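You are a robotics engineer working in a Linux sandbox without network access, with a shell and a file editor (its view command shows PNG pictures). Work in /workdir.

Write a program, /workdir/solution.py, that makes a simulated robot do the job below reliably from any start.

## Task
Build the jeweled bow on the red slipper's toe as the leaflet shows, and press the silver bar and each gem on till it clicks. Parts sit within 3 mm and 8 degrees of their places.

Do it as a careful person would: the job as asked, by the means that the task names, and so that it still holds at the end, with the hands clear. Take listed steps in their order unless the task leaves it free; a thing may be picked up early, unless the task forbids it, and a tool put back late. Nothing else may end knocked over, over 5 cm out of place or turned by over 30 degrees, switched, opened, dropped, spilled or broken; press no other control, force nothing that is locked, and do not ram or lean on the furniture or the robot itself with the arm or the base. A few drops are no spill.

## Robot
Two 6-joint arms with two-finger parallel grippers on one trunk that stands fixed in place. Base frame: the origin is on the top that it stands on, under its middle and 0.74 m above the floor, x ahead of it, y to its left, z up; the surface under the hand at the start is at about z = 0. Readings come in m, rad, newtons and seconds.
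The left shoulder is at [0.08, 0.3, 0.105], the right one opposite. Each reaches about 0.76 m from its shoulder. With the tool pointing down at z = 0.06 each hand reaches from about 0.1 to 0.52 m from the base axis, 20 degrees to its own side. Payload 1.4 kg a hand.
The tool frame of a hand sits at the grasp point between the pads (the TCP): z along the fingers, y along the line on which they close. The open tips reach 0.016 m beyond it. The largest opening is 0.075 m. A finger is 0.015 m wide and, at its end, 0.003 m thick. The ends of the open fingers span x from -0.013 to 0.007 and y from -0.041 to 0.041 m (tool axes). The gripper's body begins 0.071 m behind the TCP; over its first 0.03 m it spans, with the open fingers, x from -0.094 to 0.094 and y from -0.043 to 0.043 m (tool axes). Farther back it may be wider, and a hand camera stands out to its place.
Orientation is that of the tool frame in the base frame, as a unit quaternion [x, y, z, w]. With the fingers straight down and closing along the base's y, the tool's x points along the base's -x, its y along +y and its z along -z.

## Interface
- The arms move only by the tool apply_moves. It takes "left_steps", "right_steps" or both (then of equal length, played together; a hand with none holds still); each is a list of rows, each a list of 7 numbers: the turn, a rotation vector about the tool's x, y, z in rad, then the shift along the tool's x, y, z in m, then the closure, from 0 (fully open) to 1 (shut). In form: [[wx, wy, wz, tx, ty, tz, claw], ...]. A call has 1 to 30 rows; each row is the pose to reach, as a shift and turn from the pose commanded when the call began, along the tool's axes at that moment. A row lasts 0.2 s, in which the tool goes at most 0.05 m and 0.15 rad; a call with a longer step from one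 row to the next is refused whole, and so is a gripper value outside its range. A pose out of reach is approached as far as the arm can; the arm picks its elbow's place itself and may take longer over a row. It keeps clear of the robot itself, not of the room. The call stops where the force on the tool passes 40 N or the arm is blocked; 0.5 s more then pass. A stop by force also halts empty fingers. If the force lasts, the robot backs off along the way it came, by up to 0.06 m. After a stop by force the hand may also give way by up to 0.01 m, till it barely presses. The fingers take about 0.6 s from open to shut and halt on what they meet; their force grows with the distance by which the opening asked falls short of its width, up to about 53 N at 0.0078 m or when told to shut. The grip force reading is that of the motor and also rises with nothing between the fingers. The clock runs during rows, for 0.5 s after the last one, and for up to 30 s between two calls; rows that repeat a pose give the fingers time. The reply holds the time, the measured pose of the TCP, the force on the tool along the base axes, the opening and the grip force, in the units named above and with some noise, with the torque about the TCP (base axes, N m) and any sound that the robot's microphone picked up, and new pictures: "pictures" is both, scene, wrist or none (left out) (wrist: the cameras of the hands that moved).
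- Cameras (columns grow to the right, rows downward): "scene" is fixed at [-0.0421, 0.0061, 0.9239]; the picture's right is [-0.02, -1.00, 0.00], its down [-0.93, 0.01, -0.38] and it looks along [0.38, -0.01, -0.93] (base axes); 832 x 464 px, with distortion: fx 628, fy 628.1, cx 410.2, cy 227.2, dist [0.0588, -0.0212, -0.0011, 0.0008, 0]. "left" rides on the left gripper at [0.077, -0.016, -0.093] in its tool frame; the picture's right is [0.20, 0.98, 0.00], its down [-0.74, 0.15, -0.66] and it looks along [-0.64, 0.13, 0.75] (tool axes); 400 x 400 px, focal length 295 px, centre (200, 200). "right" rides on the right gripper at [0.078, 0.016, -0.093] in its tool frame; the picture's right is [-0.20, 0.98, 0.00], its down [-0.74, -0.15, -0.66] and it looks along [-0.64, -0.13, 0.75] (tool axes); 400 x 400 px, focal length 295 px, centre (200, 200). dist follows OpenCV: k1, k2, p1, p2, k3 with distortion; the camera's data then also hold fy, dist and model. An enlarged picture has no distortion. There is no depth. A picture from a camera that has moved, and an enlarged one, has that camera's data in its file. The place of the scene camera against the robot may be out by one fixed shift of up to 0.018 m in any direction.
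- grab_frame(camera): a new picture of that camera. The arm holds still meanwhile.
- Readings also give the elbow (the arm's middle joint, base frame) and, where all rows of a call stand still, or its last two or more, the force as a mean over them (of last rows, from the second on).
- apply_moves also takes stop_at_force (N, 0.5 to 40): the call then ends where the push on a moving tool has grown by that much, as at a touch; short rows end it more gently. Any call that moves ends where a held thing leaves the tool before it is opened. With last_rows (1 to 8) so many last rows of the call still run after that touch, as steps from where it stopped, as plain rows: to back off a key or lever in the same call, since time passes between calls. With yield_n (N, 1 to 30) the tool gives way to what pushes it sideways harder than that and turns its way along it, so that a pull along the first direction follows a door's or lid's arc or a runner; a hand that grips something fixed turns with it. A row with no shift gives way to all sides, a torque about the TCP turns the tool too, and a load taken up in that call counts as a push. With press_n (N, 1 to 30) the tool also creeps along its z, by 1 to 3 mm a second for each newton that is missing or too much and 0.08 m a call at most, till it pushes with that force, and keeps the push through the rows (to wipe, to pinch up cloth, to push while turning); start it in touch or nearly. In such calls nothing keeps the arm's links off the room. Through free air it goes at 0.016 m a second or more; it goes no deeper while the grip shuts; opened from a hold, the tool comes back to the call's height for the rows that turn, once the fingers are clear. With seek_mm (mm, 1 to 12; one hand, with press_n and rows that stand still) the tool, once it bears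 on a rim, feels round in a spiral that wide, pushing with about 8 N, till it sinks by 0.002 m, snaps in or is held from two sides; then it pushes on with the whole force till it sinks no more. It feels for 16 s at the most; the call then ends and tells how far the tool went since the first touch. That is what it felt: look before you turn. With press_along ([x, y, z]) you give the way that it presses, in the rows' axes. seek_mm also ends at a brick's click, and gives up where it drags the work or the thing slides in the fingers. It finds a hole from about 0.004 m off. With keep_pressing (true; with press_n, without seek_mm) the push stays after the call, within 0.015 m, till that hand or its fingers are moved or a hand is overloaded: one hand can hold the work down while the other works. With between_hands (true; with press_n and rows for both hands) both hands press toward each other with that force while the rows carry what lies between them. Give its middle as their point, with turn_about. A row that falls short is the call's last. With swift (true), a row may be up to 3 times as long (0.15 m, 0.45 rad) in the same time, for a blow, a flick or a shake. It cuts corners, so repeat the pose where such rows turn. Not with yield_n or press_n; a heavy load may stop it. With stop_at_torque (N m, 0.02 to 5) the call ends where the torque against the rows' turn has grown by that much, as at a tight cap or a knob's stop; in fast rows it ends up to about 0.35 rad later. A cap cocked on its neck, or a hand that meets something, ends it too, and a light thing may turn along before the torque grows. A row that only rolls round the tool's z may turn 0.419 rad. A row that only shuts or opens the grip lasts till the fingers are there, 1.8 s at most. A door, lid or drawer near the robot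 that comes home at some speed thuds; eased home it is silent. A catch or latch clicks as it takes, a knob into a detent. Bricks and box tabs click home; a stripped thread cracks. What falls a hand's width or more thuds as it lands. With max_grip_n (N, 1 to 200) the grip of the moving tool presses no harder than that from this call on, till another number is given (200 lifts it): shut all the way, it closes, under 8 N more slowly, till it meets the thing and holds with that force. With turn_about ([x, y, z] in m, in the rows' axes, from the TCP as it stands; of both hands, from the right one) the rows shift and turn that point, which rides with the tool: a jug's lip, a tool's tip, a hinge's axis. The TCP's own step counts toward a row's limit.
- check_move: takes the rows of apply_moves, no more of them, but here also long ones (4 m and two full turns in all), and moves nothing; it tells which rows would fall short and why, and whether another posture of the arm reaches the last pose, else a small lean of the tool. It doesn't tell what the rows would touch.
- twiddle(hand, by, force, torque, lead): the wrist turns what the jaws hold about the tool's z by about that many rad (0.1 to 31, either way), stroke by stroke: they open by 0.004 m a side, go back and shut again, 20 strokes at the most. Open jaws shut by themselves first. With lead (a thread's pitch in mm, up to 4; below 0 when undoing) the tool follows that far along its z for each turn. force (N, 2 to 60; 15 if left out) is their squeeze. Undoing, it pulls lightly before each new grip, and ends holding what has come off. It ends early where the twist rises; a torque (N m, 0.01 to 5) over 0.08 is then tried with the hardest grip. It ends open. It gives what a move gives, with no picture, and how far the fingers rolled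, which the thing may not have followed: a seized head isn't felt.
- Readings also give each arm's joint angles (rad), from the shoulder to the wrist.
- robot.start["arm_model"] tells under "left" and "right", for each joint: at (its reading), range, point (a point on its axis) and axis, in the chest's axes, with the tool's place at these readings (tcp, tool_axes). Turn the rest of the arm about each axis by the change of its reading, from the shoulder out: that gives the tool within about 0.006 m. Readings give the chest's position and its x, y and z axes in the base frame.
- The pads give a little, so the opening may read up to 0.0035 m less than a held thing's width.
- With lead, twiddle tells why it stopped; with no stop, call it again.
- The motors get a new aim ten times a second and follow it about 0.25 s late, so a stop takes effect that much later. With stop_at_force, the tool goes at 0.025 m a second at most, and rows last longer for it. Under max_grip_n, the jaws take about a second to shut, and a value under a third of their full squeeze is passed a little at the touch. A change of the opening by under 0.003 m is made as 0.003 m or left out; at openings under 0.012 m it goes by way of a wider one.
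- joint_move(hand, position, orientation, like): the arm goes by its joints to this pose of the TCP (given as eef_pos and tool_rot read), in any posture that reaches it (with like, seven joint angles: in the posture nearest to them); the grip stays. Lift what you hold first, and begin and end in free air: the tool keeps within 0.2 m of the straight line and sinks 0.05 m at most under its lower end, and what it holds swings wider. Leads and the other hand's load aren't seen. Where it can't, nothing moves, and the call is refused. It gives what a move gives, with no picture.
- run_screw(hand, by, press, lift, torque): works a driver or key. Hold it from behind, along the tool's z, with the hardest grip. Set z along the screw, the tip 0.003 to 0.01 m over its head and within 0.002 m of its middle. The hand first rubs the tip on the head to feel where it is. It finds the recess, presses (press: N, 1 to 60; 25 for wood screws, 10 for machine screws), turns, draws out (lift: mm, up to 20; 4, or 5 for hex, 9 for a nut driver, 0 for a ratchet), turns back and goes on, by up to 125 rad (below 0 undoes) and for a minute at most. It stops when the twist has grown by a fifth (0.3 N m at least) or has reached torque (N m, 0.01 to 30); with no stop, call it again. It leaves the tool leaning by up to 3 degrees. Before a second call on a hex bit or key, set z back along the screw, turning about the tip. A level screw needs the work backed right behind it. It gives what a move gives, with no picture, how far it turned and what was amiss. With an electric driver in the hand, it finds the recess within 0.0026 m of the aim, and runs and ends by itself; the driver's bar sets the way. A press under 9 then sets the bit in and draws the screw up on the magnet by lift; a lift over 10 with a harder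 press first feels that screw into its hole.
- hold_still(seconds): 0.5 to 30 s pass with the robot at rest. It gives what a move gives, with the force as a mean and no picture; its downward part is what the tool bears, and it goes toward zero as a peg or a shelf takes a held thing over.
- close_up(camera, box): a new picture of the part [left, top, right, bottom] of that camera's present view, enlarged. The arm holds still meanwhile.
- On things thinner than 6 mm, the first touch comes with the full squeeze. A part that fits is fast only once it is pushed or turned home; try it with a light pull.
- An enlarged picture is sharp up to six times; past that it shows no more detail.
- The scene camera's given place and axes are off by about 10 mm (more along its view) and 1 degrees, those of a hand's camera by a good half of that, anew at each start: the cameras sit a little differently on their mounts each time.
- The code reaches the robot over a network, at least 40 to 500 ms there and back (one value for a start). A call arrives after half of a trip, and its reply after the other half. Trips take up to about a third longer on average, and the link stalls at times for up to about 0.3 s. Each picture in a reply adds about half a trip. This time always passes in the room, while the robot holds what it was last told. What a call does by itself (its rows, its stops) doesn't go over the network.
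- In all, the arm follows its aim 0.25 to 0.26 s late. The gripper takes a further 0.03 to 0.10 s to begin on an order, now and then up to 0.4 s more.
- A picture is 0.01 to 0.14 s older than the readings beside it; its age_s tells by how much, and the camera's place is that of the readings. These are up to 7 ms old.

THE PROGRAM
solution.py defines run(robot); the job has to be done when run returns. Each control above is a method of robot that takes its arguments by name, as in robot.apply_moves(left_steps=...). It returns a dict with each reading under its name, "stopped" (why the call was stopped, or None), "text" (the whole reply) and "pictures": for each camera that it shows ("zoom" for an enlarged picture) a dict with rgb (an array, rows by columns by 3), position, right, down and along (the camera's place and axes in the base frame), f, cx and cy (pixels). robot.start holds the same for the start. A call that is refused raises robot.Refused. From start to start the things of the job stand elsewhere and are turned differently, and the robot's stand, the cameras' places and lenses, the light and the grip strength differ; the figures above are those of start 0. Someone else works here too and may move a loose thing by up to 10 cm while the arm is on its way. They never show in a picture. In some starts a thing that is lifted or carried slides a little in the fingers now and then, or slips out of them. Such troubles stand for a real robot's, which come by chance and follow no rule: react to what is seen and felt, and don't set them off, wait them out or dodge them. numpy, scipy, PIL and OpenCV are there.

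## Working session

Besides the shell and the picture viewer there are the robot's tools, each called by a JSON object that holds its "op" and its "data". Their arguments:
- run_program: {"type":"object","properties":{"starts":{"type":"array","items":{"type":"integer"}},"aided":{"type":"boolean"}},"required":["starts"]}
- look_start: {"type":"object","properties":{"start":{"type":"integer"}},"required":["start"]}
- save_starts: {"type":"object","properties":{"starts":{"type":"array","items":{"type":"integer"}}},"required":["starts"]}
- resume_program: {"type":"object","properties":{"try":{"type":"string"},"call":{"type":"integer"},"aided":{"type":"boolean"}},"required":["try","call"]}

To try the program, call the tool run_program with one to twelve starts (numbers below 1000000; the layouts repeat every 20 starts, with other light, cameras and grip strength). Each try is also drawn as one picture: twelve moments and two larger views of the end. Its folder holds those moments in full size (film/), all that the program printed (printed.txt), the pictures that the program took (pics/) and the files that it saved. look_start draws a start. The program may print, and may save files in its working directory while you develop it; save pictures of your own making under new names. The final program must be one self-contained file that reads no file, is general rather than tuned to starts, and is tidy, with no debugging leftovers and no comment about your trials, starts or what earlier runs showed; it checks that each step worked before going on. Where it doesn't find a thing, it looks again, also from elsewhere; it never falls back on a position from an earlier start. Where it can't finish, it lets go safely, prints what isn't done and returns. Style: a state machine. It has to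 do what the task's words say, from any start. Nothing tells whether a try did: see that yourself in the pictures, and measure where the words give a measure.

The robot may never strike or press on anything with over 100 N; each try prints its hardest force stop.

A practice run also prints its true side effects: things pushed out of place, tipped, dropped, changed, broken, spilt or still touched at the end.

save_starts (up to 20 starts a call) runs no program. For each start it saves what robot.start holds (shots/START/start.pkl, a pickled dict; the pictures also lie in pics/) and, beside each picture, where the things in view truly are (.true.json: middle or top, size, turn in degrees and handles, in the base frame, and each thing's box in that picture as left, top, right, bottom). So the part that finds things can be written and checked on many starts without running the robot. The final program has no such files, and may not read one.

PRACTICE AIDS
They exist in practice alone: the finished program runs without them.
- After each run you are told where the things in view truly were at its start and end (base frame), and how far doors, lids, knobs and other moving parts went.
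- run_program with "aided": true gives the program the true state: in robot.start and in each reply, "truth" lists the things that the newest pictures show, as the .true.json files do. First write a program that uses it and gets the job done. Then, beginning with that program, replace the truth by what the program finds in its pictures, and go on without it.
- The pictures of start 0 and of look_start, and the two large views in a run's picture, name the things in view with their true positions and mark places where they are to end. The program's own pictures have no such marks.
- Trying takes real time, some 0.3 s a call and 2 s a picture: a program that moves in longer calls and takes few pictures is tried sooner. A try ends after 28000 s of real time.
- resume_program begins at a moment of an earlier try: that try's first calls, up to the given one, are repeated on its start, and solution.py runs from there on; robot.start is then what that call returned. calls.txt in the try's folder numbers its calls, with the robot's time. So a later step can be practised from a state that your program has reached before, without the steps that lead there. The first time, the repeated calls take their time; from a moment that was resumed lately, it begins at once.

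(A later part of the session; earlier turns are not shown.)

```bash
        view = arm.look(arm.travel(lifted(before @ grasp.T, HOVER), grasp.opening, pictures="wrist"), [thing])
        if not self.size_up(arm, view):
            thing.T = before
            raise Trouble(f"the {thing.kind.name} is not where it was")
        thing.T = min((thing.T @ turn for turn in thing.kind.symmetries), key=lambda T: apart(before, T)[1])
        moved, turned = apart(before @ grasp.T, thing.T @ grasp.T)
        if moved > 0.005 or turned > 17 * DEG:
            self.setbacks += 0.5
            return self.think if self.setbacks <= SETBACKS else self.finish
        return self.pick

    def pick(self):
        thing, arm, grasp = self.thing, self.plan.arm, self.plan.grasp
        goal = thing.T @ grasp.T
        arm.settle(goal)
        arm.set_fingers(0)
        if abs(arm.width + 0.0013 - grasp.width) > 0.0025:
            raise Trouble(f"the hand did not get the {thing.kind.name}")
        slip = unstep(inv(arm.pose()) @ goal) * [0, 1, 0, 1, 0, 1]
        arm.held, arm.grip, self.origin, self.attempt = thing, step(slip) @ inv(grasp.T), thing.T, 0
        thing.guess(None)
        arm.line(lifted(goal, HOVER))
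        return self.bring if self.plan.rest is None else self.set_down

    def set_down(self):
        """Puts the held part down, to take it anew."""
        thing, arm, rest = self.thing, self.plan.arm, self.plan.rest
        view = arm.look(arm.travel(lifted(rest @ inv(arm.grip), HOVER), pictures="wrist"))
        fit = see_held(arm, framed(arm, view, thing), (1, 4, 1), (1.5, 0.3, 1.5))
        goal, arm.grip = rest @ inv(arm.grip), fit.T if fit.share > 0.5 else arm.grip
        lowest = lambda T: carry(T, thing.shape.points)[:, 2].min()
        arm.settle(lifted(goal, lowest(rest) - lowest(goal @ arm.grip) - 0.001), touching=True)
        arm.set_fingers(self.plan.grasp.opening)
        thing.guess(arm.pose() @ arm.grip)
        arm.held = None
        arm.line(lifted(goal, HOVER))
        self.setbacks += 0.5
        return self.locate if self.setbacks <= SETBACKS else self.finish

    def bring(self):
        self.plan.arm.travel(self.goal(self.thing.kind.depth + 0.022))
        return self.align

    def align(self):
        """Measures part and seat in one view, and brings the one just over the other."""
        thing, arm, depth = self.thing, self.plan.arm, self.thing.kind.depth
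        view = arm.look(arm.settle(self.goal(depth + 0.007), pictures="wrist"))
        near = framed(arm, view, thing)
        self.find_grip(arm, near)
        if not self.find_stack(arm, self.stack_picture(arm, view) if thing.kind.gem else near) and thing.kind.gem:
            raise Trouble("the silver bar is not in view")
        for _ in range(3):
            arm.settle(self.goal(depth + 0.003))
            if np.linalg.norm((arm.pose() - self.goal(0))[:2, 3]) < 0.0007:
                break
        return self.insert

    def insert(self):
        """Lowers the part onto its pins or into its socket."""
        arm, kind = self.plan.arm, self.thing.kind
        height = lambda: arm.pose()[2, 3] - self.goal(0)[2, 3]
        arm.clicked = False
        arm.settle(self.goal(max(kind.depth - 0.007, -0.002)), pace=0.002, touching=True)
        if kind.clicks:
            return self.press if height() < kind.depth + 0.003 else self.retry
        if height() > kind.depth - 0.003:
            return self.retry
        arm.settle(self.goal(-0.001), touching=True)
        return self.release if height() < 0.004 else self.retry

    def press(self):
        arm = self.plan.arm
        arm.press(arm.grip[:3, 3], self.way())
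        inside = arm.pose()[2, 3] - self.goal(0)[2, 3] < self.thing.kind.depth - 0.0005
        return self.release if arm.clicked or inside and self.attempt else self.retry

    def retry(self):
        arm, kind = self.plan.arm, self.thing.kind
        arm.line(lifted(arm.pose(), self.goal(kind.depth + 0.012)[2, 3] - arm.pose()[2, 3]), pace=0.004)
        self.attempt += 1
        if self.attempt == len(NUDGES):
            raise Trouble(f"the {kind.name} does not go into its seat")
        return self.align

    def release(self):
        thing, arm = self.thing, self.plan.arm
        arm.set_fingers(self.plan.grasp.width + 0.008)
        thing.T, thing.seated, arm.held = self.world.seat(self.step) @ self.plan.turn, True, None
        arm.line(self.goal(thing.kind.depth + 0.022))
        return self.advance if arm.clicked else self.check

    def check(self):
        """Looks whether the part that was let go lies in its seat."""
        thing, arm = self.thing, self.plan.arm
        view = arm.look(arm.settle(self.goal(thing.kind.depth + 0.025), opening=0.06, pictures="wrist"))
        near = self.stack_picture(arm, view)
        if not self.find_stack(arm, near) or thing.kind.gem and see_thing(arm, near, thing, 2, 0.7).share < 0.5:
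            raise Trouble(f"the {thing.kind.name} does not lie in its seat")
        return self.tamp if thing.kind.clicks else self.advance

    def tamp(self):
        """Presses a part that lies in its seat from above, with the shut fingertips."""
        thing, arm = self.thing, self.plan.arm
        R = self.goal(0)[:3, :3]
        tip = np.array([np.clip(-R[2, 0] / 0.1, -1, 1) * 0.005, 0, TIP])
        top = carry(thing.T, [0, 0, thing.shape.high[2] if thing.kind.gem else 0.0055])
        goal = frame(R, top - R @ tip)
        arm.line(lifted(goal, 0.018))
        arm.set_fingers(0)
        arm.settle(lifted(goal, 0.007))
        arm.settle(lifted(goal, -0.001), pace=0.002, touching=True)
        arm.press(tip, self.way())
        arm.line(lifted(goal, 0.025))
        if not arm.clicked:
            raise Trouble(f"the {thing.kind.name} does not click")
        return self.advance

    def advance(self):
        self.step, self.setbacks, self.attempt = self.step + 1, 0, 0
        return self.choose

    def recover(self):
        """Gets the hands clear after a setback, and has the part looked for anew."""
        if not self.arms:
            return self.survey
        thing = self.thing
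        if thing and sum(t.seated for t in self.world.things) > self.step:
            thing.seated = False
        for arm in self.arms:
            if arm.held:
                arm.set_fingers(0)
                if arm.width < self.plan.grasp.width / 2:
                    X = carry(arm.pose(), arm.grip[:3, 3])
                    thing.guess(flat(*X[:2], self.world.floor(X)[0]))
                    arm.held = None
            elif arm.width > 0.004 > arm.opening:
                arm.set_fingers(min(arm.width + 0.01, OPENING))
            if arm.clearance([arm.q])[0] < 0.008:
                arm.line(lifted(arm.pose(), HOVER if arm.held is None else thing.kind.depth + 0.02))
            if arm.held:
                self.plan.rest = self.origin
                return self.set_down
        if thing and not thing.seated:
            thing.sure = False
        return self.choose

    def finish(self):
        """Lets go of anything still held, where it was taken, and draws the hands back."""
        for arm in self.arms:
            if arm.held:
                self.plan.rest = self.origin
                self.set_down()
            arm.park()


def run(robot):
    Job(robot).run()
E
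python3 - <<'E'
p='/workdir/src/f_world.py'; s=open(p).read()
s=s.replace('''        self.gem = name.endswith("gem")
''','''        self.gem = name.endswith("gem")
        self.symmetries = np.array([flat(0, 0, 0, 2 * np.pi * k / turns) for k in range(turns)])
''').replace('"green", 24,','"green", 12,').replace('"blue", 24,','"blue", 12,')
open(p,'w').write(s)
p='/workdir/src/i_plan.py'; s=open(p).read()
s=s.replace('''    turns = np.array([flat(0, 0, 0, a) for a in np.arange(kind.turns) * 2 * np.pi / kind.turns])
    poses = seat @ turns @ grasp.T
''','''    turns = kind.symmetries
    if turns.shape[0] > 4:
        turns = np.concatenate([turns, turns @ flat(0, 0, 0, np.pi / len(turns))])
    poses = seat @ turns @ grasp.T
''')
open(p,'w').write(s)
E
cat > dev/hook.py <<'E'

# ---- dev hooks
import pickle, time, sys, traceback
from PIL import Image
np.set_printoptions(precision=2,suppress=True,linewidth=200)
LOG=[]; COUNT=[0]; OUT=open('trace.txt','w'); JOB=[None]; TRUTH={}; NCALL=[0]; NOW=[0]; NPIC=[0]
def say(*a):
    print(*a,file=OUT,flush=True)
def pose(x,y,z,yaw=0,lean=0,roll=0):
    return flat(x,y,z,yaw*DEG)@frame(DOWN)@step([roll*DEG,lean*DEG,0,0,0,0])
def vec(T):
    x=unstep(T); return np.r_[x[3:]*1e3,x[:3]/DEG]
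def dv(A,B):
    return np.r_[(A[:3,3]-B[:3,3])*1e3,rotvec(A[:3,:3]@B[:3,:3].T)/DEG]
def save():
    pickle.dump(LOG,open('log.pkl','wb')); pickle.dump(MEAS,open('meas.pkl','wb'))
def overlay(fit,tag):
    ims=[]
    for l in fit.outlines:
        im=cv2.resize(np.clip(l.view.rgb,0,255).astype(np.uint8),None,fx=1.5,fy=1.5,interpolation=cv2.INTER_CUBIC)
        for p,g in zip(l.edge-l.n*l.miss[:,None],l.good): cv2.circle(im,tuple(np.round((p+.5)*1.5-.5).astype(int)),1,(0,255,0) if g else (255,0,255),-1)
        ims.append(im)
    COUNT[0]+=1; keep_measure(tag)
    if not ims: ims=[np.clip(LAST[1][0][0].rgb,0,255).astype(np.uint8)]
    Image.fromarray(np.hstack(ims)).save('o%03d_%s.jpg'%(COUNT[0],tag),quality=85)
    return COUNT[0]
_measure=measure
LAST=[None]
def measure(*a,**k):
    f=_measure(*a,**k); LAST[0]=f; LAST[1:]=[a,k,f.T.copy()]; return f
NAMES={id(v):k for k,v in dict(BOARD=BOARD,TABLE=TABLE,SLIPPER=SLIPPER,LEAFLET=LEAFLET,PALM=PALM,F0=FINGERS[0],F1=FINGERS[1],RIBBON=RIBBON.shape,LARGE_BOW=LARGE_BOW.shape,SMALL_BOW=SMALL_BOW.shape,BAR=BAR.shape,RED_GEM=RED_GEM.shape,GREEN_GEM=GREEN_GEM.shape,BLUE_GEM=BLUE_GEM.shape).items()}
MEAS={}
def keep_measure(tag):
    a,k,out=LAST[1:]; nm=lambda L:[(NAMES[id(s)],T) for s,T in L]
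    MEAS[COUNT[0]]=dict(tag=tag,views=[dict(rgb=v.rgb.astype(np.uint8),f=v.f,centre=v.centre,white=v.white) for v in a[0]],T=a[1],prior=a[2],parts=nm(a[3]),others=nm(a[4]) if len(a)>4 else [],k=k,out=out,
        cams={x.side:x.camera() for x in JOB[0].arms},things=[(t.T,t.sure,t.seated) for t in JOB[0].world.things],plate=JOB[0].world.plate,leaflet=JOB[0].world.leaflet)
_look=Arm.look
def look(self,*a,**k):
    before=self.pose(); v=_look(self,*a,**k); f=LAST[0]; after=self.pose()
    say('   look o%03d %s %.2f %d'%(overlay(f,'look'),self.side,f.share,f.points),'moved',dv(after,before),'' if v.located else 'NOT LOCATED')
    return v
Arm.look=look
_see_thing=see_thing
def see_thing(arm,view,thing,*a,**k):
    f=_see_thing(arm,view,thing,*a,**k); say('   thing o%03d %s %.2f %d'%(overlay(f,'thing'),thing.kind.name,f.share,f.points),'moved',dv(f.T,thing.T),'at',carry(f.T,thing.shape.middle)*1e3,'tilt %.0f yaw %.0f'%(tilt_of(f.T)/DEG,yaw_of(f.T)/DEG)); return f
_see_held=see_held
def see_held(arm,*a,**k):
    f=_see_held(arm,*a,**k); say('   held o%03d %.2f %d'%(overlay(f,'held'),f.share,f.points),'moved',dv(f.T,arm.grip),'at',f.T[:3,3]*1e3); return f
_see_stack=see_stack
def see_stack(arm,*a,**k):
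    f=_see_stack(arm,*a,**k); say('   stack o%03d %.2f %d'%(overlay(f,'stack'),f.share,f.points),'plate',vec(f.T)[[0,1,5]]); return f
_gem_pose=gem_pose
def gem_pose(gem,sights):
    T,miss=_gem_pose(gem,sights); say('   gem_pose',gem.kind.name,len(sights),'mid',carry(T,gem.shape.middle)*1e3,'tilt %.0f'%(tilt_of(T)/DEG),'az %.0f'%(np.arctan2(T[1,2],T[0,2])/DEG),'miss %.2f'%miss); return T,miss
_plan_move=plan_move
def plan_move(world,arms,thing,seat):
    t=time.process_time(); p=_plan_move(world,arms,thing,seat); T=thing.T@p.grasp.T
    say('   plan %s cost %.1f'%(p.arm.side,p.cost),'tool x',T[:3,0],'z',T[:3,2],'open %.0f'%(p.grasp.opening*1e3),'seat x %s'%(seat@p.turn@p.grasp.T)[:3,0] if p.rest is None else 'rest %s tilt %.0f'%(p.rest[:3,3]*1e3,tilt_of(p.rest)/DEG),'%.1fs'%(time.process_time()-t)); return p
def _wrap_move(name):
    f=getattr(Arm,name)
    def g(self,T,*a,**k):
        r=f(self,T,*a,**k); say('   %s #%d %s to'%(name,NCALL[0],self.side[0]),T[:3,3]*1e3,'off',dv(self.pose(),T),'F',self.force,'w %.1f'%(self.width*1e3),r['stopped'] or ''); return r
    setattr(Arm,name,g)
for _n in ('travel','line','settle'): _wrap_move(_n)
_play=Arm.play; PRESSING=[None]
def play(self,*a,**k):
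    r=_play(self,*a,**k)
    if PRESSING[0] is not None: say('     push #%d'%NCALL[0],dv(self.pose(),PRESSING[0]),'F',self.force,'w %.1f'%(self.width*1e3),r['stopped'] or '',r.get('heard') or '')
    elif r.get('heard') or r['stopped']: say('   #%d HEARD'%NCALL[0],r.get('heard'),'STOPPED',r['stopped'],'w %.1f'%(self.width*1e3))
    return r
Arm.play=play
_press=Arm.press
def press(self,*a):
    PRESSING[0]=self.pose()
    try: return _press(self,*a)
    finally: PRESSING[0]=None
Arm.press=press
_notice=Job.notice
def notice(self,*a):
    before=[t.T is None for t in self.world.things]; _notice(self,*a)
    for t,b in zip(self.world.things,before):
        if b and t.T is not None: say('   noticed',t.kind.name,t.middle()*1e3)
Job.notice=notice
class Spy:
    def __init__(self,robot): self._r=robot; self.start=robot.start; self.Refused=robot.Refused
    def __getattr__(self,name):
        f=getattr(self._r,name)
        def g(**k):
            NCALL[0]+=1
            r=f(**k); e=dict(call=name,args=k,n=NCALL[0],reply={a:b for a,b in r.items() if a!='pictures'})
            J=JOB[0]; NOW[0]=r.get('t',NOW[0]); NPIC[0]+=len(r.get('pictures') or {})
            if J and J.arms: e['aim']={a.side:a.aim for a in J.arms}
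            LOG.append(e)
            if 'short' in r.get('text',''): say('   #%d SHORT'%NCALL[0],[l for l in r['text'].split('\n') if 'short' in l])
            return r
        return g
def _wrap_state(name):
    f=getattr(Job,name)
    def g(self,*a,**k):
        if name not in('choose','advance'): say('%s step %d #%d t %.0f'%(name.upper(),self.step,NCALL[0],NOW[0]))
        try: return f(self,*a,**k)
        except Exception as e:
            say('  !!',repr(e))
            if not isinstance(e,Trouble): say(traceback.format_exc())
            raise
    g.__name__=name
    setattr(Job,name,g)
for _n in 'survey inspect choose search locate think approach pick set_down bring align insert press retry release check tamp advance recover finish'.split():
    if hasattr(Job,_n): _wrap_state(_n)
def run(robot):
    J=JOB[0]=Job(Spy(robot)); t0=time.time()
    try: J.run()
    finally:
        for t in J.world.things: say(t.kind.name,t.seated,None if t.T is None else t.middle()*1e3)
        say('END step',J.step,'calls',NCALL[0],'pics',NPIC[0],'t',NOW[0],'cpu %.0f'%time.process_time(),'real %.0f'%(time.time()-t0)); save()
E
sed -i 's/    for a in (L,R):$/    w.things=w.things[:4]\n    for a in (L,R):/; s/inward=unit((a.foot().*$/a.q=a.rest; a.ready=True/' dev/t8.py
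python3 build.py src/*.py dev/hook.py && python3 dev/t8.py 0 3 9 12
```

```text
layout 0 [0.36, 0.01]
  ribbon     ( -65  125 t  0) vLR | l c0.6 lean0 0.0s
  large bow  (  65  190 t  0) vLR | l c0.7 lean10 0.1s
  small bow  (  75 -190 t  0) vLR | r c0.7 lean10 0.0s
  silver bar ( -50  220 t  0) vL- | l c0.7 lean10 0.0s
  red gem    (   1  -71 t  0) v-R | l c0.7 lean10 0.1s
  green gem  (-135 -282 t  0) v-R | r c0.7 lean10 0.3s
  green gem  ( -93 -169 t  0) vLR | r c0.7 lean10 0.9s
  blue gem   ( 117 -262 t  0) vLR | r c0.7 lean10 0.4s
  blue gem   ( 111   65 t  0) vLR | l c0.7 lean10 0.2s
layout 3 [0.26, 0.31]
  ribbon     ( -65  125 t  0) vL- | l c0.0 lean0 0.0s
  large bow  (  65  190 t  0) vL- | l c0.3 lean0 0.0s
  small bow  (  75 -190 t  0) vLR | l c0.3 lean0 0.0s
  silver bar ( -50  220 t  0) vL- | l c0.3 lean0 0.0s
  red gem    ( -18 -121 t  0) vLR | l c0.0 lean0 0.1s
  green gem  ( -48 -241 t  0) vLR | l c0.4 lean0 0.4s
  green gem  (-167 -183 t  0) vLR | l c0.6 lean0 0.4s
  blue gem   (  40 -293 t  0) vLR | l c0.2 lean0 0.2s
  blue gem   ( 109   71 t  0) vL- | l c0.5 lean0 0.3s
layout 9 [0.36, 0.26]
  ribbon     ( -65  125 t  0) vL- | l c0.0 lean0 0.0s
  large bow  (  65  190 t  0) vL- | l c0.0 lean0 0.0s
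  small bow  (  75 -190 t  0) vLR | l c0.5 lean0 0.0s
  silver bar ( -50  220 t  0) vL- | l c0.0 lean0 0.0s
  red gem    ( -19 -103 t  0) vLR | l c0.0 lean0 0.1s
  green gem  ( -68 -272 t  0) vLR | l c0.0 lean0 0.4s
  green gem  ( -75  -87 t  0) vLR | l c0.0 lean0 0.3s
  blue gem   (   9   87 t  0) vL- | l c0.0 lean0 0.3s
  missing blue gem
layout 12 [0.31, 0.31]
  ribbon     ( -65  125 t  0) vL- | l c0.0 lean0 0.0s
  large bow  (  65  190 t  0) vL- | l c0.0 lean0 0.0s
  small bow  (  75 -190 t  0) vLR | l c0.0 lean0 0.0s
  silver bar ( -50  220 t  0) vL- | l c0.0 lean0 0.0s
  red gem    (  52  -99 t  0) vL- | l c0.0 lean0 0.1s
  green gem  ( -91 -176 t  0) vLR | l c0.0 lean0 0.4s
  green gem  (-131 -235 t  0) vLR | l c0.1 lean0 0.3s
  blue gem   ( -95 -266 t 90) vLR | l c21.6 lean15 0.3s ->(-50 -235 t95) | l c1.9 lean40 0.6s ->(-70 -235 t10) | l c0.0 leannan 0.3s
  blue gem   (   2 -127 t  0) vLR | l c0.0 lean0 0.4s/workdir/dev/t8.py:34: RuntimeWarning: invalid value encountered in arccos
  out+=' | %s c%.1f lean%.0f %.1fs'%(p.arm.side[0],p.cost,np.arccos(-T[2,2])/DEG,time.time()-t)
```

{"op": "run_program", "data": {"starts": [9], "aided": true}}

```text
start 9: the program ran to its end; ended at 393 s after 189 calls; force stops 0; side effects: none; picture: runs/015_start9/film.png
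truly, at the start (base frame, m): ribbon tail piece middle [0.295, 0.385, 0.023], turned -90.0 degrees; large bow middle [0.425, 0.45, 0.024], turned -90.0 degrees; small bow middle [0.435, 0.07, 0.023], turned -90.0 degrees; setting bar middle [0.31, 0.48, 0.024], turned 0.0 degrees; square gem middle [0.341, 0.157, 0.021], turned -26.0 degrees; round gem middle [0.292, -0.012, 0.018], turned 65.0 degrees; round gem middle [0.285, 0.173, 0.018], turned 119.0 degrees; round gem middle [0.369, 0.347, 0.018], turned 110.0 degrees; flat glitter slipper middle [0.36, 0.26, 0.048], turned -90.0 degrees; bow work board middle [0.36, 0.26, 0.014], turned -90.0 degrees; bow leaflet middle [0.619, 0.347, 0.133], turned -90.0 degrees
truly, at the end (base frame, m): ribbon tail piece middle [0.278, 0.26, 0.064], turned -89.0 degrees; large bow middle [0.298, 0.26, 0.07], turned -90.0 degrees; small bow middle [0.298, 0.26, 0.077], turned -90.0 degrees; setting bar middle [0.305, 0.26, 0.086], turned -90.0 degrees; round gem middle [0.285, 0.173, 0.018], turned 119.0 degrees; round gem middle [0.369, 0.347, 0.018], turned 110.0 degrees; flat glitter slipper middle [0.36, 0.26, 0.048], turned -90.0 degrees; bow work board middle [0.36, 0.26, 0.014], turned -90.0 degrees; bow leaflet middle [0.619, 0.347, 0.133], turned -90.0 degrees
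Setback: the left arm was stopped: stopped in row 15 (left hand): the held thing left the tool; the commanded pose is now the measured one
Setback: the silver bar does not click
Setback: the silver bar is not in the hand as it should be
Setback: the silver bar is not in the hand as it should be
Setback: no hand can take the silver bar where it lies
Setback: no hand can take the silver bar where it lies
Setback: no hand can take the silver bar where it lies
Setback: no hand can take the silver bar where it lies
Setback: no hand can take the silver bar where it lies
Setback: no hand can take the silver bar where it lies
Not done: the silver bar is not fitted
Not done: the red gem is not fitted
Not done: the green gem is not fitted
Not done: the green gem is not fitted
Not done: the blue gem is not fitted
Not done: the blue gem is not fitted
```

```bash
cd /workdir && cut -c1-200 runs/015_start9/trace.txt | head -230
```

```text
SURVEY step 0 #0 t 0
   noticed red gem [ -21.26 -101.48   20.9 ]
   noticed green gem [-76.65 -86.89  17.6 ]
   noticed blue gem [ 7.29 87.67 17.6 ]
INSPECT step 0 #4 t 6
   travel #7 l to [-71.07  70.59 160.58] off [-1.33  0.34 -0.82 -0.67  0.45  0.98] F [2.  0.1 0.5] w 50.2 
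   look o001 left 0.97 243 moved [-4.42 14.9   0.66 -0.71  1.39 -2.6 ] 
   travel #8 l to [-131.67 -105.8   132.24] off [-1.3   0.68  0.67  0.31  0.72 -0.45] F [2.1 1.  1.4] w 50.2 
   look o002 left 0.80 200 moved [ 2.24 -0.26 -1.55  1.33 -0.28  0.13] 
   travel #9 l to [-82.71 -38.09 111.13] off [-2.55  0.38 -1.59 -0.94 -0.12  0.56] F [-1.9  1.8 -1.3] w 50.2 
   look o003 left 0.97 242 moved [ 0.34 -1.19 -0.1   0.18 -0.26 -0.27] 
   stack o004 0.98 242 plate [-61.76  -0.06   0.1 ]
THINK step 0 #10 t 29
   plan left cost 0.0 tool x [-1.  0.  0.] z [ 0.  0. -1.] open 44 seat x [-1. -0.  0.] 0.0s
APPROACH step 0 #10 t 29
   travel #12 l to [-40.  125.   66.8] off [-4.06 -2.52  0.79  0.25  0.68 -0.64] F [-2.4 -2.  -0.1] w 44.2 
   look o005 left 0.96 182 moved [-0.62  0.59  2.09 -0.07 -0.28 -0.02] 
   thing o006 ribbon 0.85 158 moved [-0.5   0.26 -0.01 -0.   -0.01  0.02] at [-65.5  125.25  22.48] tilt 0 yaw 0
PICK step 0 #13 t 38
   settle #14 l to [-40.51 125.26  36.79] off [-0.57  0.22  0.24 -0.09 -0.08  0.06] F [-1.  -0.1 -0.5] w 44.2 
   line #16 l to [-40.51 125.26  66.79] off [-1.45 -0.42 -5.55 -0.33  0.71  0.01] F [-1.3  0.6 -2.1] w 32.8 
BRING step 0 #16 t 45
   travel #17 l to [-57.23  -0.05 123.04] off [-1.22  1.6   0.11 -0.4  -0.33 -0.34] F [-2.9  1.3 -1.9] w 32.8 
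ALIGN step 0 #17 t 49
   settle #18 l to [-57.23  -0.05 108.04] off [ 0.26  0.2   0.59  0.02  0.1  -0.12] F [0.5 0.5 0.8] w 32.8 
   look o007 left 0.99 247 moved [-0.28  0.81 -0.09  0.12  0.02  0.1 ] 
   held o008 0.92 158 moved [-0.48  0.11  0.53  0.64 -0.79  0.62] at [ 4.08  0.11 17.56]
   stack o009 0.00 0 plate [-61.76  -0.06   0.1 ]
   stack o010 0.00 0 plate [-61.76  -0.06   0.1 ]
   settle #20 l to [-57.46  -0.31 104.51] off [-0.2   0.47  0.78 -0.14 -0.33  0.27] F [-1.6  0.5  0.4] w 32.8 
INSERT step 0 #20 t 55
   settle #21 l to [-57.46  -0.31  94.51] off [-0.09 -0.01 -0.09  0.19 -0.09 -0.19] F [0.2 0.5 0. ] w 32.8 
   settle #22 l to [-57.46  -0.31  78.51] off [ 0.02  0.07  0.55  0.06  0.24 -0.3 ] F [ 1.7 -0.4  0.9] w 32.8 
RELEASE step 0 #22 t 62
   line #24 l to [-57.46  -0.31 123.51] off [-0.16 -0.04 -5.25  0.15  0.88 -0.29] F [ 0.2  0.  -1.8] w 41.8 
CHECK step 0 #24 t 65
   settle #25 l to [-57.46  -0.31 126.51] off [-0.75  0.38 -0.97  0.06  0.35 -0.07] F [-0.7  0.1 -1.5] w 59.8 
   look o011 left 0.92 231 moved [-0.34 -0.41  0.29  0.01  0.04 -0.08] 
   stack o012 0.75 188 plate [-60.78  -0.14   0.31]
THINK step 1 #26 t 68
   plan left cost 0.0 tool x [-0. -1.  0.] z [ 0.  0. -1.] open 36 seat x [ 0.01 -1.    0.  ] 0.0s
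APPROACH step 1 #26 t 68
   travel #27 l to [ 65.  190.   66.8] off [ 0.88 -1.61  5.43  0.69 -0.36 -0.91] F [ 0.7 -0.8  2.3] w 35.8 
   look o013 left 1.00 197 moved [ 0.86  0.01 -0.4  -0.01  0.04  0.04] 
   thing o014 large bow 0.96 230 moved [ 0.04  0.26 -0.04 -0.    0.01 -0.1 ] at [ 65.04 190.26  23.46] tilt 0 yaw -0
PICK step 1 #28 t 74
   settle #29 l to [ 65.04 190.27  36.76] off [ 0.09 -0.59 -0.46 -0.09 -0.01 -0.21] F [-0.2 -1.3 -0.1] w 35.8 
   line #31 l to [ 65.04 190.27  66.76] off [-0.35 -0.37 -7.78 -0.47  0.8  -0.21] F [-0.9 -0.1 -2.2] w 25.1 
BRING step 1 #31 t 81
   travel #32 l to [-60.77  -0.73 122.44] off [ 4.15  1.07  0.07 -0.28 -0.18 -0.15] F [1.9 1.8 1.1] w 25.1 
ALIGN step 1 #32 t 84
   settle #33 l to [-60.77  -0.73 107.44] off [ 0.06  0.91 -0.47  0.08  0.25  0.04] F [-0.8  0.1 -0.3] w 25.1 
   look o015 left 0.94 59 moved [-0.56  0.49 -0.08  0.17 -0.03 -0.02] 
   held o016 0.97 152 moved [-0.27  0.04  0.09 -0.09  0.06  0.02] at [-0.88  0.04 16.52]
   stack o017 0.62 68 plate [-61.7    1.09   0.11]
   settle #35 l to [-61.68   0.22 103.52] off [-0.09  0.06 -0.93  0.1   0.23 -0.12] F [ 0.2  0.3 -0.7] w 25.1 
INSERT step 1 #35 t 90
   settle #36 l to [-61.68   0.22  93.52] off [ 1.92 -0.86  6.01 -0.44 -0.98  0.12] F [0.2 0.  5.1] w 25.1 
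RETRY step 1 #36 t 94
   line #37 l to [-59.76  -0.64 112.52] off [ 0.49  0.18 -3.26 -0.    0.25  0.1 ] F [ 0.2  0.1 -2.6] w 25.1 
ALIGN step 1 #37 t 96
   settle #38 l to [-61.68   0.22 107.52] off [ 0.4  -0.62  0.05 -0.05  0.07 -0.12] F [-1.9  0.6 -3.1] w 25.1 
   look o018 left 0.91 63 moved [ 0.76  0.01  0.24  0.07  0.13 -0.04] 
   held o019 0.96 151 moved [-0.05  0.11  0.22 -0.2   0.03 -0.1 ] at [-0.93  0.16 16.74]
   stack o020 0.60 70 plate [-61.88   0.82   0.24]
   stack o021 0.60 70 plate [-61.94   0.86   0.24]
   settle #40 l to [-61.87  -0.07 103.74] off [-0.09 -0.44  0.32 -0.09 -0.01 -0.03] F [-0.5  1.1 -1.3] w 25.1 
INSERT step 1 #40 t 102
   settle #41 l to [-61.87  -0.07  93.74] off [ 0.7   0.02  0.42 -0.09 -0.01  0.05] F [0.1 0.  0. ] w 25.1 
   settle #42 l to [-61.87  -0.07  82.74] off [ 0.29  0.18  1.04 -0.26 -0.02 -0.03] F [ 0.  -0.3 -0.3] w 25.1 
RELEASE step 1 #42 t 108
   line #44 l to [-61.87  -0.07 122.74] off [ 0.31  0.15 -4.34 -0.25  0.55  0.09] F [ 1.3  0.5 -0.6] w 34.1 
CHECK step 1 #44 t 111
   settle #45 l to [-61.87  -0.07 125.74] off [-0.05  0.2  -0.77  0.07  0.16  0.29] F [0.4 0.5 0. ] w 60.1 
   look o022 left 1.00 120 moved [-0.11 -0.02 -0.05 -0.   -0.01  0.02] 
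   stack o023 0.96 210 plate [-61.25   0.32   0.22]
THINK step 2 #46 t 114
   plan left cost 0.7 tool x [-0.    0.98 -0.17] z [ 0.   -0.17 -0.98] open 34 seat x [-0.    0.98 -0.17] 0.0s
APPROACH step 2 #46 t 114
   travel #48 l to [  75.   -187.22   67.51] off [ 1.09  0.64  5.17 -0.01 -0.72  0.57] F [-5.   3.  -1.5] w 34.1 
   look o024 left 1.00 249 moved [-0.38  0.9  -0.62  0.47  0.    0.01] 
   thing o025 small bow 0.98 226 moved [ 0.15 -0.16 -0.   -0.01 -0.01  0.11] at [  75.14 -190.16   23.  ] tilt 0 yaw 0
PICK step 2 #49 t 126
   settle #50 l to [  75.14 -187.38   37.51] off [ 0.6  -0.74  2.32 -0.07 -0.38 -0.11] F [-1.8  1.4 -0.7] w 34.1 
   line #52 l to [  75.14 -187.38   67.51] off [-0.69  0.8  -4.42  0.33  0.22 -0.11] F [-3.7  1.8 -2.8] w 22.8 
BRING step 2 #52 t 133
   travel #53 l to [-61.26   2.46 125.78] off [-4.83  1.31 -1.6   0.55  0.69  0.15] F [-3.  -0.4 -2.7] w 22.8 
ALIGN step 2 #53 t 141
   settle #54 l to [-61.26   2.46 110.78] off [ 0.14  0.49 -0.53 -0.    0.2   0.09] F [-0.1 -0.3 -0.1] w 22.7 
   look o026 left 0.92 220 moved [ 0.33  0.03 -0.13 -0.1   0.    0.08] 
   held o027 0.91 210 moved [-0.57 -0.15 -0.01  0.08 -0.16  0.44] at [ 0.8  -0.15 19.84]
   stack o028 1.00 35 plate [-61.55   0.12   0.63]
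   stack o029 1.00 35 plate [-61.55   0.12   0.64]
   settle #56 l to [-61.13   2.97 106.68] off [-0.55  0.24 -0.65  0.07  0.24  0.04] F [-0.2 -0.7 -0.7] w 22.7 
INSERT step 2 #56 t 148
   settle #57 l to [-61.13   2.97  96.68] off [ 1.65  0.37  5.94 -0.05 -1.04  0.14] F [ 0.2 -0.6  5. ] w 22.7 
RETRY step 2 #57 t 151
   line #58 l to [-59.48   3.34 115.68] off [-1.1   0.39 -3.41  0.07  0.41  0.05] F [-1.3  0.4 -2. ] w 22.7 
ALIGN step 2 #58 t 153
   settle #59 l to [-61.13   2.97 110.68] off [-1.06  1.12 -0.95  0.07  0.23 -0.04] F [-0.2 -0.6 -0.8] w 22.7 
   look o030 left 0.92 228 moved [-0.05 -0.11  0.05 -0.    0.05 -0.  ] 
   held o031 0.94 205 moved [ 0.04  0.06 -0.15  0.04  0.23  0.1 ] at [ 0.84 -0.09 19.69]
   stack o032 1.00 12 plate [-61.31   0.04   0.33]
   stack o033 1.00 13 plate [-61.55   0.15   0.07]
   settle #61 l to [-61.2    2.97 106.53] off [ 0.74  0.62  0.12  0.06 -0.09  0.05] F [0.1 0.5 0.3] w 22.7 
   settle #62 l to [-61.2    2.97 106.53] off [ 0.75  0.12 -0.37  0.05  0.06 -0.04] F [ 0.7 -0.2  0.1] w 22.7 
   settle #63 l to [-61.2    2.97 106.53] off [-0.44 -0.37 -0.36 -0.03  0.14 -0.05] F [ 0.   1.1 -0.9] w 22.7 
INSERT step 2 #63 t 164
   settle #64 l to [-61.2    2.97  96.53] off [-0.23  0.32  0.63 -0.03 -0.02 -0.04] F [-1.3 -0.4 -0.6] w 22.7 
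   settle #65 l to [-61.2    2.97  92.53] off [-0.64  0.13  1.02 -0.02 -0.17  0.14] F [0.  1.1 0.5] w 22.7 
RELEASE step 2 #65 t 170
   line #67 l to [-61.2    2.97 125.53] off [-0.49  0.23 -3.33  0.05  0.21  0.18] F [-0.9  1.  -1.7] w 31.7 
CHECK step 2 #67 t 173
   settle #68 l to [-61.2    2.97 128.53] off [-0.01  0.32 -0.87 -0.02  0.    0.2 ] F [-2.   0.7 -0.4] w 59.8 
   look o034 left 0.88 219 moved [-0.06 -0.02  0.08  0.01 -0.02  0.01] 
   stack o035 0.94 219 plate [-61.41   0.39   0.44]
THINK step 3 #69 t 176
   plan left cost 0.0 tool x [-1.  0.  0.] z [ 0.  0. -1.] open 30 seat x [-0.01  1.    0.  ] 0.0s
APPROACH step 3 #69 t 176
   travel #70 l to [-50.  220.   66.8] off [-1.59 -5.26  1.45 -0.79  0.12 -1.19] F [-3.  -2.5  0.1] w 29.8 
   look o036 left 1.00 142 moved [ 0.67 -1.07  0.18 -0.25 -0.17  0.  ] 
   thing o037 silver bar 0.87 217 moved [ 0.63 -0.01 -0.04  0.    0.07  0.17] at [-49.37 219.99  23.96] tilt 0 yaw 90
PICK step 3 #71 t 181
   settle #72 l to [-49.35 219.99  36.76] off [ 0.34 -0.07  1.58 -0.05 -0.23 -0.09] F [0.8 0.6 0.3] w 29.8 
   line #74 l to [-49.35 219.99  66.76] off [-1.66 -1.43 -7.62 -0.63  0.66 -0.09] F [-0.6  0.3 -3. ] w 19.0 
BRING step 3 #74 t 188
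   #75 HEARD None STOPPED stopped in row 15 (left hand): the held thing left the tool; the commanded pose is now the measured one w 0.0
  !! Trouble('the left arm was stopped: stopped in row 15 (left hand): the held thing left the tool; the commanded pose is now the measured one')
RECOVER step 3 #75 t 192
LOCATE step 3 #76 t 193
   travel #77 l to [-35.55  71.28 107.53] off [-0.13  0.3  -0.31 -0.36  0.76  0.81] F [3.7 0.1 1.2] w 49.7 
   look o038 left 0.95 223 moved [ 0.28  0.5  -0.53 -0.04 -0.11 -0.04] 
   thing o039 silver bar 0.34 84 moved [ 1.8   6.03 -0.    0.    0.   -4.51] at [-32.28  78.8   15.6 ] tilt 0 yaw -5
   thing o040 silver bar 0.00 0 moved [-0.  0.  0. -0.  0. -0.] at [  12. -218.   20.] tilt 0 yaw 5
   travel #81 l to [-32.6   74.26 107.53] off [-2.82 -3.23 -0.51 -0.2   0.4  -1.38] F [-1.7 -0.9 -0.5] w 49.7 
   look o041 left 0.99 193 moved [-0.62  0.07  0.46 -0.02 -0.06 -0.03] 
   thing o042 silver bar 0.39 57 moved [-4.97 -0.23 -0.   -0.    0.    1.8 ] at [-39.05  72.54  15.6 ] tilt 0 yaw 2
   thing o043 silver bar 0.00 0 moved [-0. -0.  0.  0. -0. -0.] at [172. 372.  20.] tilt 0 yaw 80
SEARCH step 3 #83 t 207
   travel #84 l to [-54.93  35.59 193.18] off [ 0.68  3.14 -4.66  0.4   0.71  0.99] F [ 1.4  0.7 -1.5] w 49.7 
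   noticed silver bar [-20. 102.  20.]
LOCATE step 3 #85 t 212
   travel #86 l to [-12.21  86.11 110.24] off [-0.49 -0.95  4.8  -0.54 -0.67  0.32] F [0.1 0.3 2.2] w 49.7 
   look o044 left 0.98 194 moved [-0.02  0.16 -0.16  0.06 -0.01  0.04] 
   thing o045 silver bar 0.84 209 moved [-4.73 -2.   -0.01  0.01 -0.    7.05] at [-24.73 100.    19.99] tilt 0 yaw 22
THINK step 3 #87 t 216
   plan left cost 0.0 tool x [ 0.38 -0.93 -0.  ] z [ 0.  0. -1.] open 30 seat x [ 0.01 -1.    0.  ] 0.0s
APPROACH step 3 #87 t 216
   travel #89 l to [-24.73  99.99  62.79] off [ 0.63 -0.38  3.97  0.69 -0.32 -1.11] F [ 0.1 -0.2  1. ] w 29.8 
   look o046 left 0.97 156 moved [ 0.65  0.    0.12 -0.02  0.15  0.07] 
   thing o047 silver bar 0.63 158 moved [-0.04 -0.39  0.01  0.02  0.01  1.05] at [-24.76  99.61  20.  ] tilt 0 yaw 23
   thing o048 silver bar 0.00 0 moved [ 0. -0.  0.  0.  0. -0.] at [-28. 400.  20.] tilt 0 yaw 160
PICK step 3 #91 t 227
   settle #92 l to [-24.76  99.6   32.8 ] off [ 1.42 -0.33  3.58 -0.15 -0.51 -0.34] F [ 1.  -0.1  1.9] w 29.8 
   line #94 l to [-24.76  99.6   62.8 ] off [-2.72 -1.61 -8.9  -0.63  0.86 -0.23] F [-0.7  1.2 -2.6] w 19.6 
BRING step 3 #94 t 234
   travel #95 l to [-61.4   -0.46 126.3 ] off [ 4.46  2.9  -3.05  0.28  0.47  1.01] F [1.6 0.7 0.8] w 19.6 
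ALIGN step 3 #95 t 238
   settle #96 l to [-61.4   -0.46 111.3 ] off [-0.48  0.67 -3.79  0.23  0.7  -0.  ] F [-1.6  0.1 -2.1] w 19.6 
   look o049 left 0.96 67 moved [ 0.    0.51  0.11  0.04 -0.08 -0.02] 
   held o050 0.72 161 moved [ 0.78  0.46  0.27 -0.55  0.07 -1.1 ] at [-0.18  0.46 20.57]
   held o051 0.74 175 moved [-0.22 -0.03 -2.31 -1.47 -6.47  0.  ] at [-1.18 -0.03 17.98]
   stack o052 0.80 121 plate [-60.99   1.2    0.13]
   settle #98 l to [-61.48   2.15 104.99] off [-0.21 -0.04 -0.56  0.14 -0.18  0.04] F [-1.4  0.3 -1.4] w 19.6 
INSERT step 3 #98 t 245
   settle #99 l to [-61.48   2.15  95.99] off [ 2.72  0.14  5.81 -0.01 -1.12  0.34] F [ 2.  -0.6  4. ] w 19.6 
PRESS step 3 #99 t 248
     push #100 [-1.39  1.06 -1.41  0.43  0.5  -0.1 ] F [0.2 0.1 9.9] w 19.6  
     push #101 [-2.22  1.42 -2.09  0.59  0.66 -0.17] F [ 0.3 -0.3 17.5] w 19.6  
     push #102 [-4.25  1.8  -5.98  0.65  1.53 -0.1 ] F [-0.1 -0.7 20.7] w 19.6  
     push #103 [-4.84  2.61 -7.04  0.8   1.86  0.04] F [-0.8 -0.5 25.6] w 19.6  
     push #104 [-0.23  0.55 -0.25  0.12  0.16 -0.02] F [-1.9  0.  -1.2] w 19.4  
RETRY step 3 #104 t 259
   line #105 l to [-58.99   2.84 113.99] off [-0.11 -0.22 -2.68 -0.08  0.33 -0.02] F [-1.7  0.  -2. ] w 19.4 
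ALIGN step 3 #105 t 260
   settle #106 l to [-61.48   2.15 108.99] off [ 0.68  0.76  0.04  0.21 -0.1   0.12] F [ 1.  -0.3  0.9] w 19.4 
   look o053 left 0.92 86 moved [-0.19 -0.49 -0.41 -0.01  0.04 -0.09] 
   held o054 0.77 185 moved [ 0.32  0.11  0.43 -0.15  1.07 -0.36] at [-0.86  0.08 18.42]
   stack o055 0.60 126 plate [-61.28   0.78   0.52]
   settle #108 l to [-61.74   1.75 105.4 ] off [-1.17  0.66 -1.21 -0.14  0.25  0.19] F [-2.   0.  -1.8] w 19.4 
   settle #109 l to [-61.74   1.75 105.4 ] off [-0.09  0.28 -0.43 -0.05  0.16  0.03] F [-0.8 -0.2 -0.9] w 19.4 
INSERT step 3 #109 t 269
   settle #110 l to [-61.74   1.75  96.4 ] off [ 3.04 -0.43  4.72 -0.43 -1.03  0.33] F [-0.1 -1.   1.8] w 19.4 
PRESS step 3 #110 t 272
     push #111 [-1.    0.9  -1.3   0.43  0.67  0.01] F [ 0.6 -0.4 11. ] w 19.4  
     push #112 [-1.92  1.96 -2.07  0.5   0.9   0.09] F [-0.2 -0.6 15.6] w 19.4  
     push #113 [-4.19  1.99 -5.74  0.73  1.95  0.2 ] F [ 1.1 -0.1 21.7] w 19.4  
     push #114 [-5.03  2.61 -6.73  0.8   2.03  0.28] F [ 2.9 -0.3 26. ] w 19.4  
     push #115 [-0.24  0.4   0.06  0.03  0.25  0.07] F [-0.4 -0.2 -0.6] w 19.4  
RELEASE step 3 #115 t 283
   line #117 l to [-61.74   1.75 124.4 ] off [ 0.8  -0.07 -3.09 -0.41  0.11  0.41] F [-1.4  0.5 -2.5] w 27.5 
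CHECK step 3 #117 t 285
   settle #118 l to [-61.74   1.75 127.4 ] off [ 0.58 -0.6   0.41 -0.03 -0.15  0.04] F [-0.5  0.3 -0.2] w 59.5 
   look o056 left 0.89 131 moved [ 0.07  0.18  0.08  0.05 -0.02  0.05] 
   stack o057 0.76 190 plate [-57.67   0.98   0.63]
TAMP step 3 #119 t 288
   line #120 l to [-58.12  -2.38 119.91] off [ 0.99  1.3   4.69  0.06 -0.65  0.15] F [-0.1  1.5  1.1] w 59.5 
   settle #122 l to [-58.12  -2.38 108.91] off [ 1.08 -0.35  1.46 -0.1  -0.18 -0.34] F [-0.3  0.   0.2] w 0.0 
   settle #123 l to [-58.12  -2.38 100.91] off [ 3.52 -1.17  5.22 -0.57 -1.27  0.29] F [-0.6  1.   2.4] w 0.0 
     push #124 [-1.36  0.8  -1.68  0.35  0.73 -0.11] F [ 2.6 -0.1 12.2] w 0.0  
     push #125 [-1.99  1.02 -2.47  0.26  0.83  0.15] F [ 1.   0.1 18.6] w 0.0  
     push #126 [-4.45  0.87 -6.55  0.32  1.69  0.02] F [ 1.3  0.  20.8] w 0.0  
     push #127 [-5.06  1.24 -7.21  0.47  2.02  0.12] F [ 2.3 -0.9 26.4] w 0.0  
     push #128 [-0.22 -1.19 -0.15 -0.28  0.08 -0.02] F [1.5 0.5 0.7] w 0.0  
   line #129 l to [-58.12  -2.38 126.91] off [ 0.32 -1.17 -1.72 -0.61 -0.12  0.3 ] F [-1.4  0.  -2. ] w 0.0 
  !! Trouble('the silver bar does not click')
RECOVER step 3 #129 t 309
LOCATE step 3 #129 t 309
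   travel #130 l to [-73.17  30.21 169.8 ] off [ 1.73  2.06  0.3   0.68 -0.29 -0.59] F [4.9 0.6 3.9] w 49.6 
   look o058 left 0.98 245 moved [ 0.17 -0.23  0.08 -0.07 -0.06 -0.  ] 
   thing o059 silver bar 0.52 129 moved [ 0.79  0.8   0.    0.02  0.   -1.06] at [-56.88   1.78  84.  ] tilt 0 yaw -0
   thing o060 silver bar 0.00 0 moved [-0.  0.  0.  0. -0.  0.] at [-130.  382.   20.] tilt 0 yaw 115
   travel #133 l to [-78.88 -38.13 164.48] off [-0.61  0.75 -0.88 -0.72  0.06  0.98] F [-1.8  3.3 -2.7] w 49.6 
   look o061 left 0.96 240 moved [-0.43 -0.04 -0.23 -0.06  0.09 -0.02] 
   thing o062 silver bar 0.59 148 moved [ 0.49 -1.5  -0.01 -0.01  0.01 -0.85] at [-57.18  -0.52  83.99] tilt 0 yaw -0
   thing o063 silver bar 0.15 15 moved [-12.54   0.92  -7.08  -0.49  -0.26   2.43] at [-14.55 258.96  12.92] tilt 1 yaw 87
THINK step 3 #135 t 317
   plan left cost 0.0 tool x [-0. -1.  0.] z [-0. -0. -1.] open 30 seat x [ 0.01 -1.    0.  ] 0.0s
APPROACH step 3 #135 t 317
   travel #136 l to [-57.17  -0.52 126.79] off [ 0.26 -1.49  3.62  0.51 -0.25 -0.22] F [ 1.  -1.4  1.5] w 29.6 
   look o064 left 0.97 92 moved [ 0.09  0.66  0.38  0.1  -0.04 -0.02] 
   thing o065 silver bar 0.62 155 moved [-0.2   1.63  0.02  0.01 -0.01 -0.07] at [-57.38   1.11  84.02] tilt 0 yaw -0
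   thing o066 silver bar 0.00 0 moved [-0. -0.  0. -0.  0.  0.] at [ 82. 408.  20.] tilt 0 yaw 90
PICK step 3 #138 t 321
   settle #139 l to [-57.38   1.11  96.82] off [-0.08 -0.49  0.26 -0.05 -0.03 -0.02] F [-0.8 -0.5 -1.2] w 29.6 
   line #141 l to [-57.38   1.11 126.82] off [-0.11 -0.37 -3.26 -0.06  0.43 -0.03] F [-0.2 -0.1 -1.7] w 20.2 
BRING step 3 #141 t 329
   travel #142 l to [-57.67   0.26 123.06] off [ 0.86  1.    0.44  0.05  0.28 -0.1 ] F [2.4 0.  1.4] w 20.2 
ALIGN step 3 #142 t 330
   settle #143 l to [-57.67   0.26 108.06] off [ 0.08 -0.13 -0.07 -0.07  0.22 -0.05] F [-2.  0. -1.] w 20.2 
```

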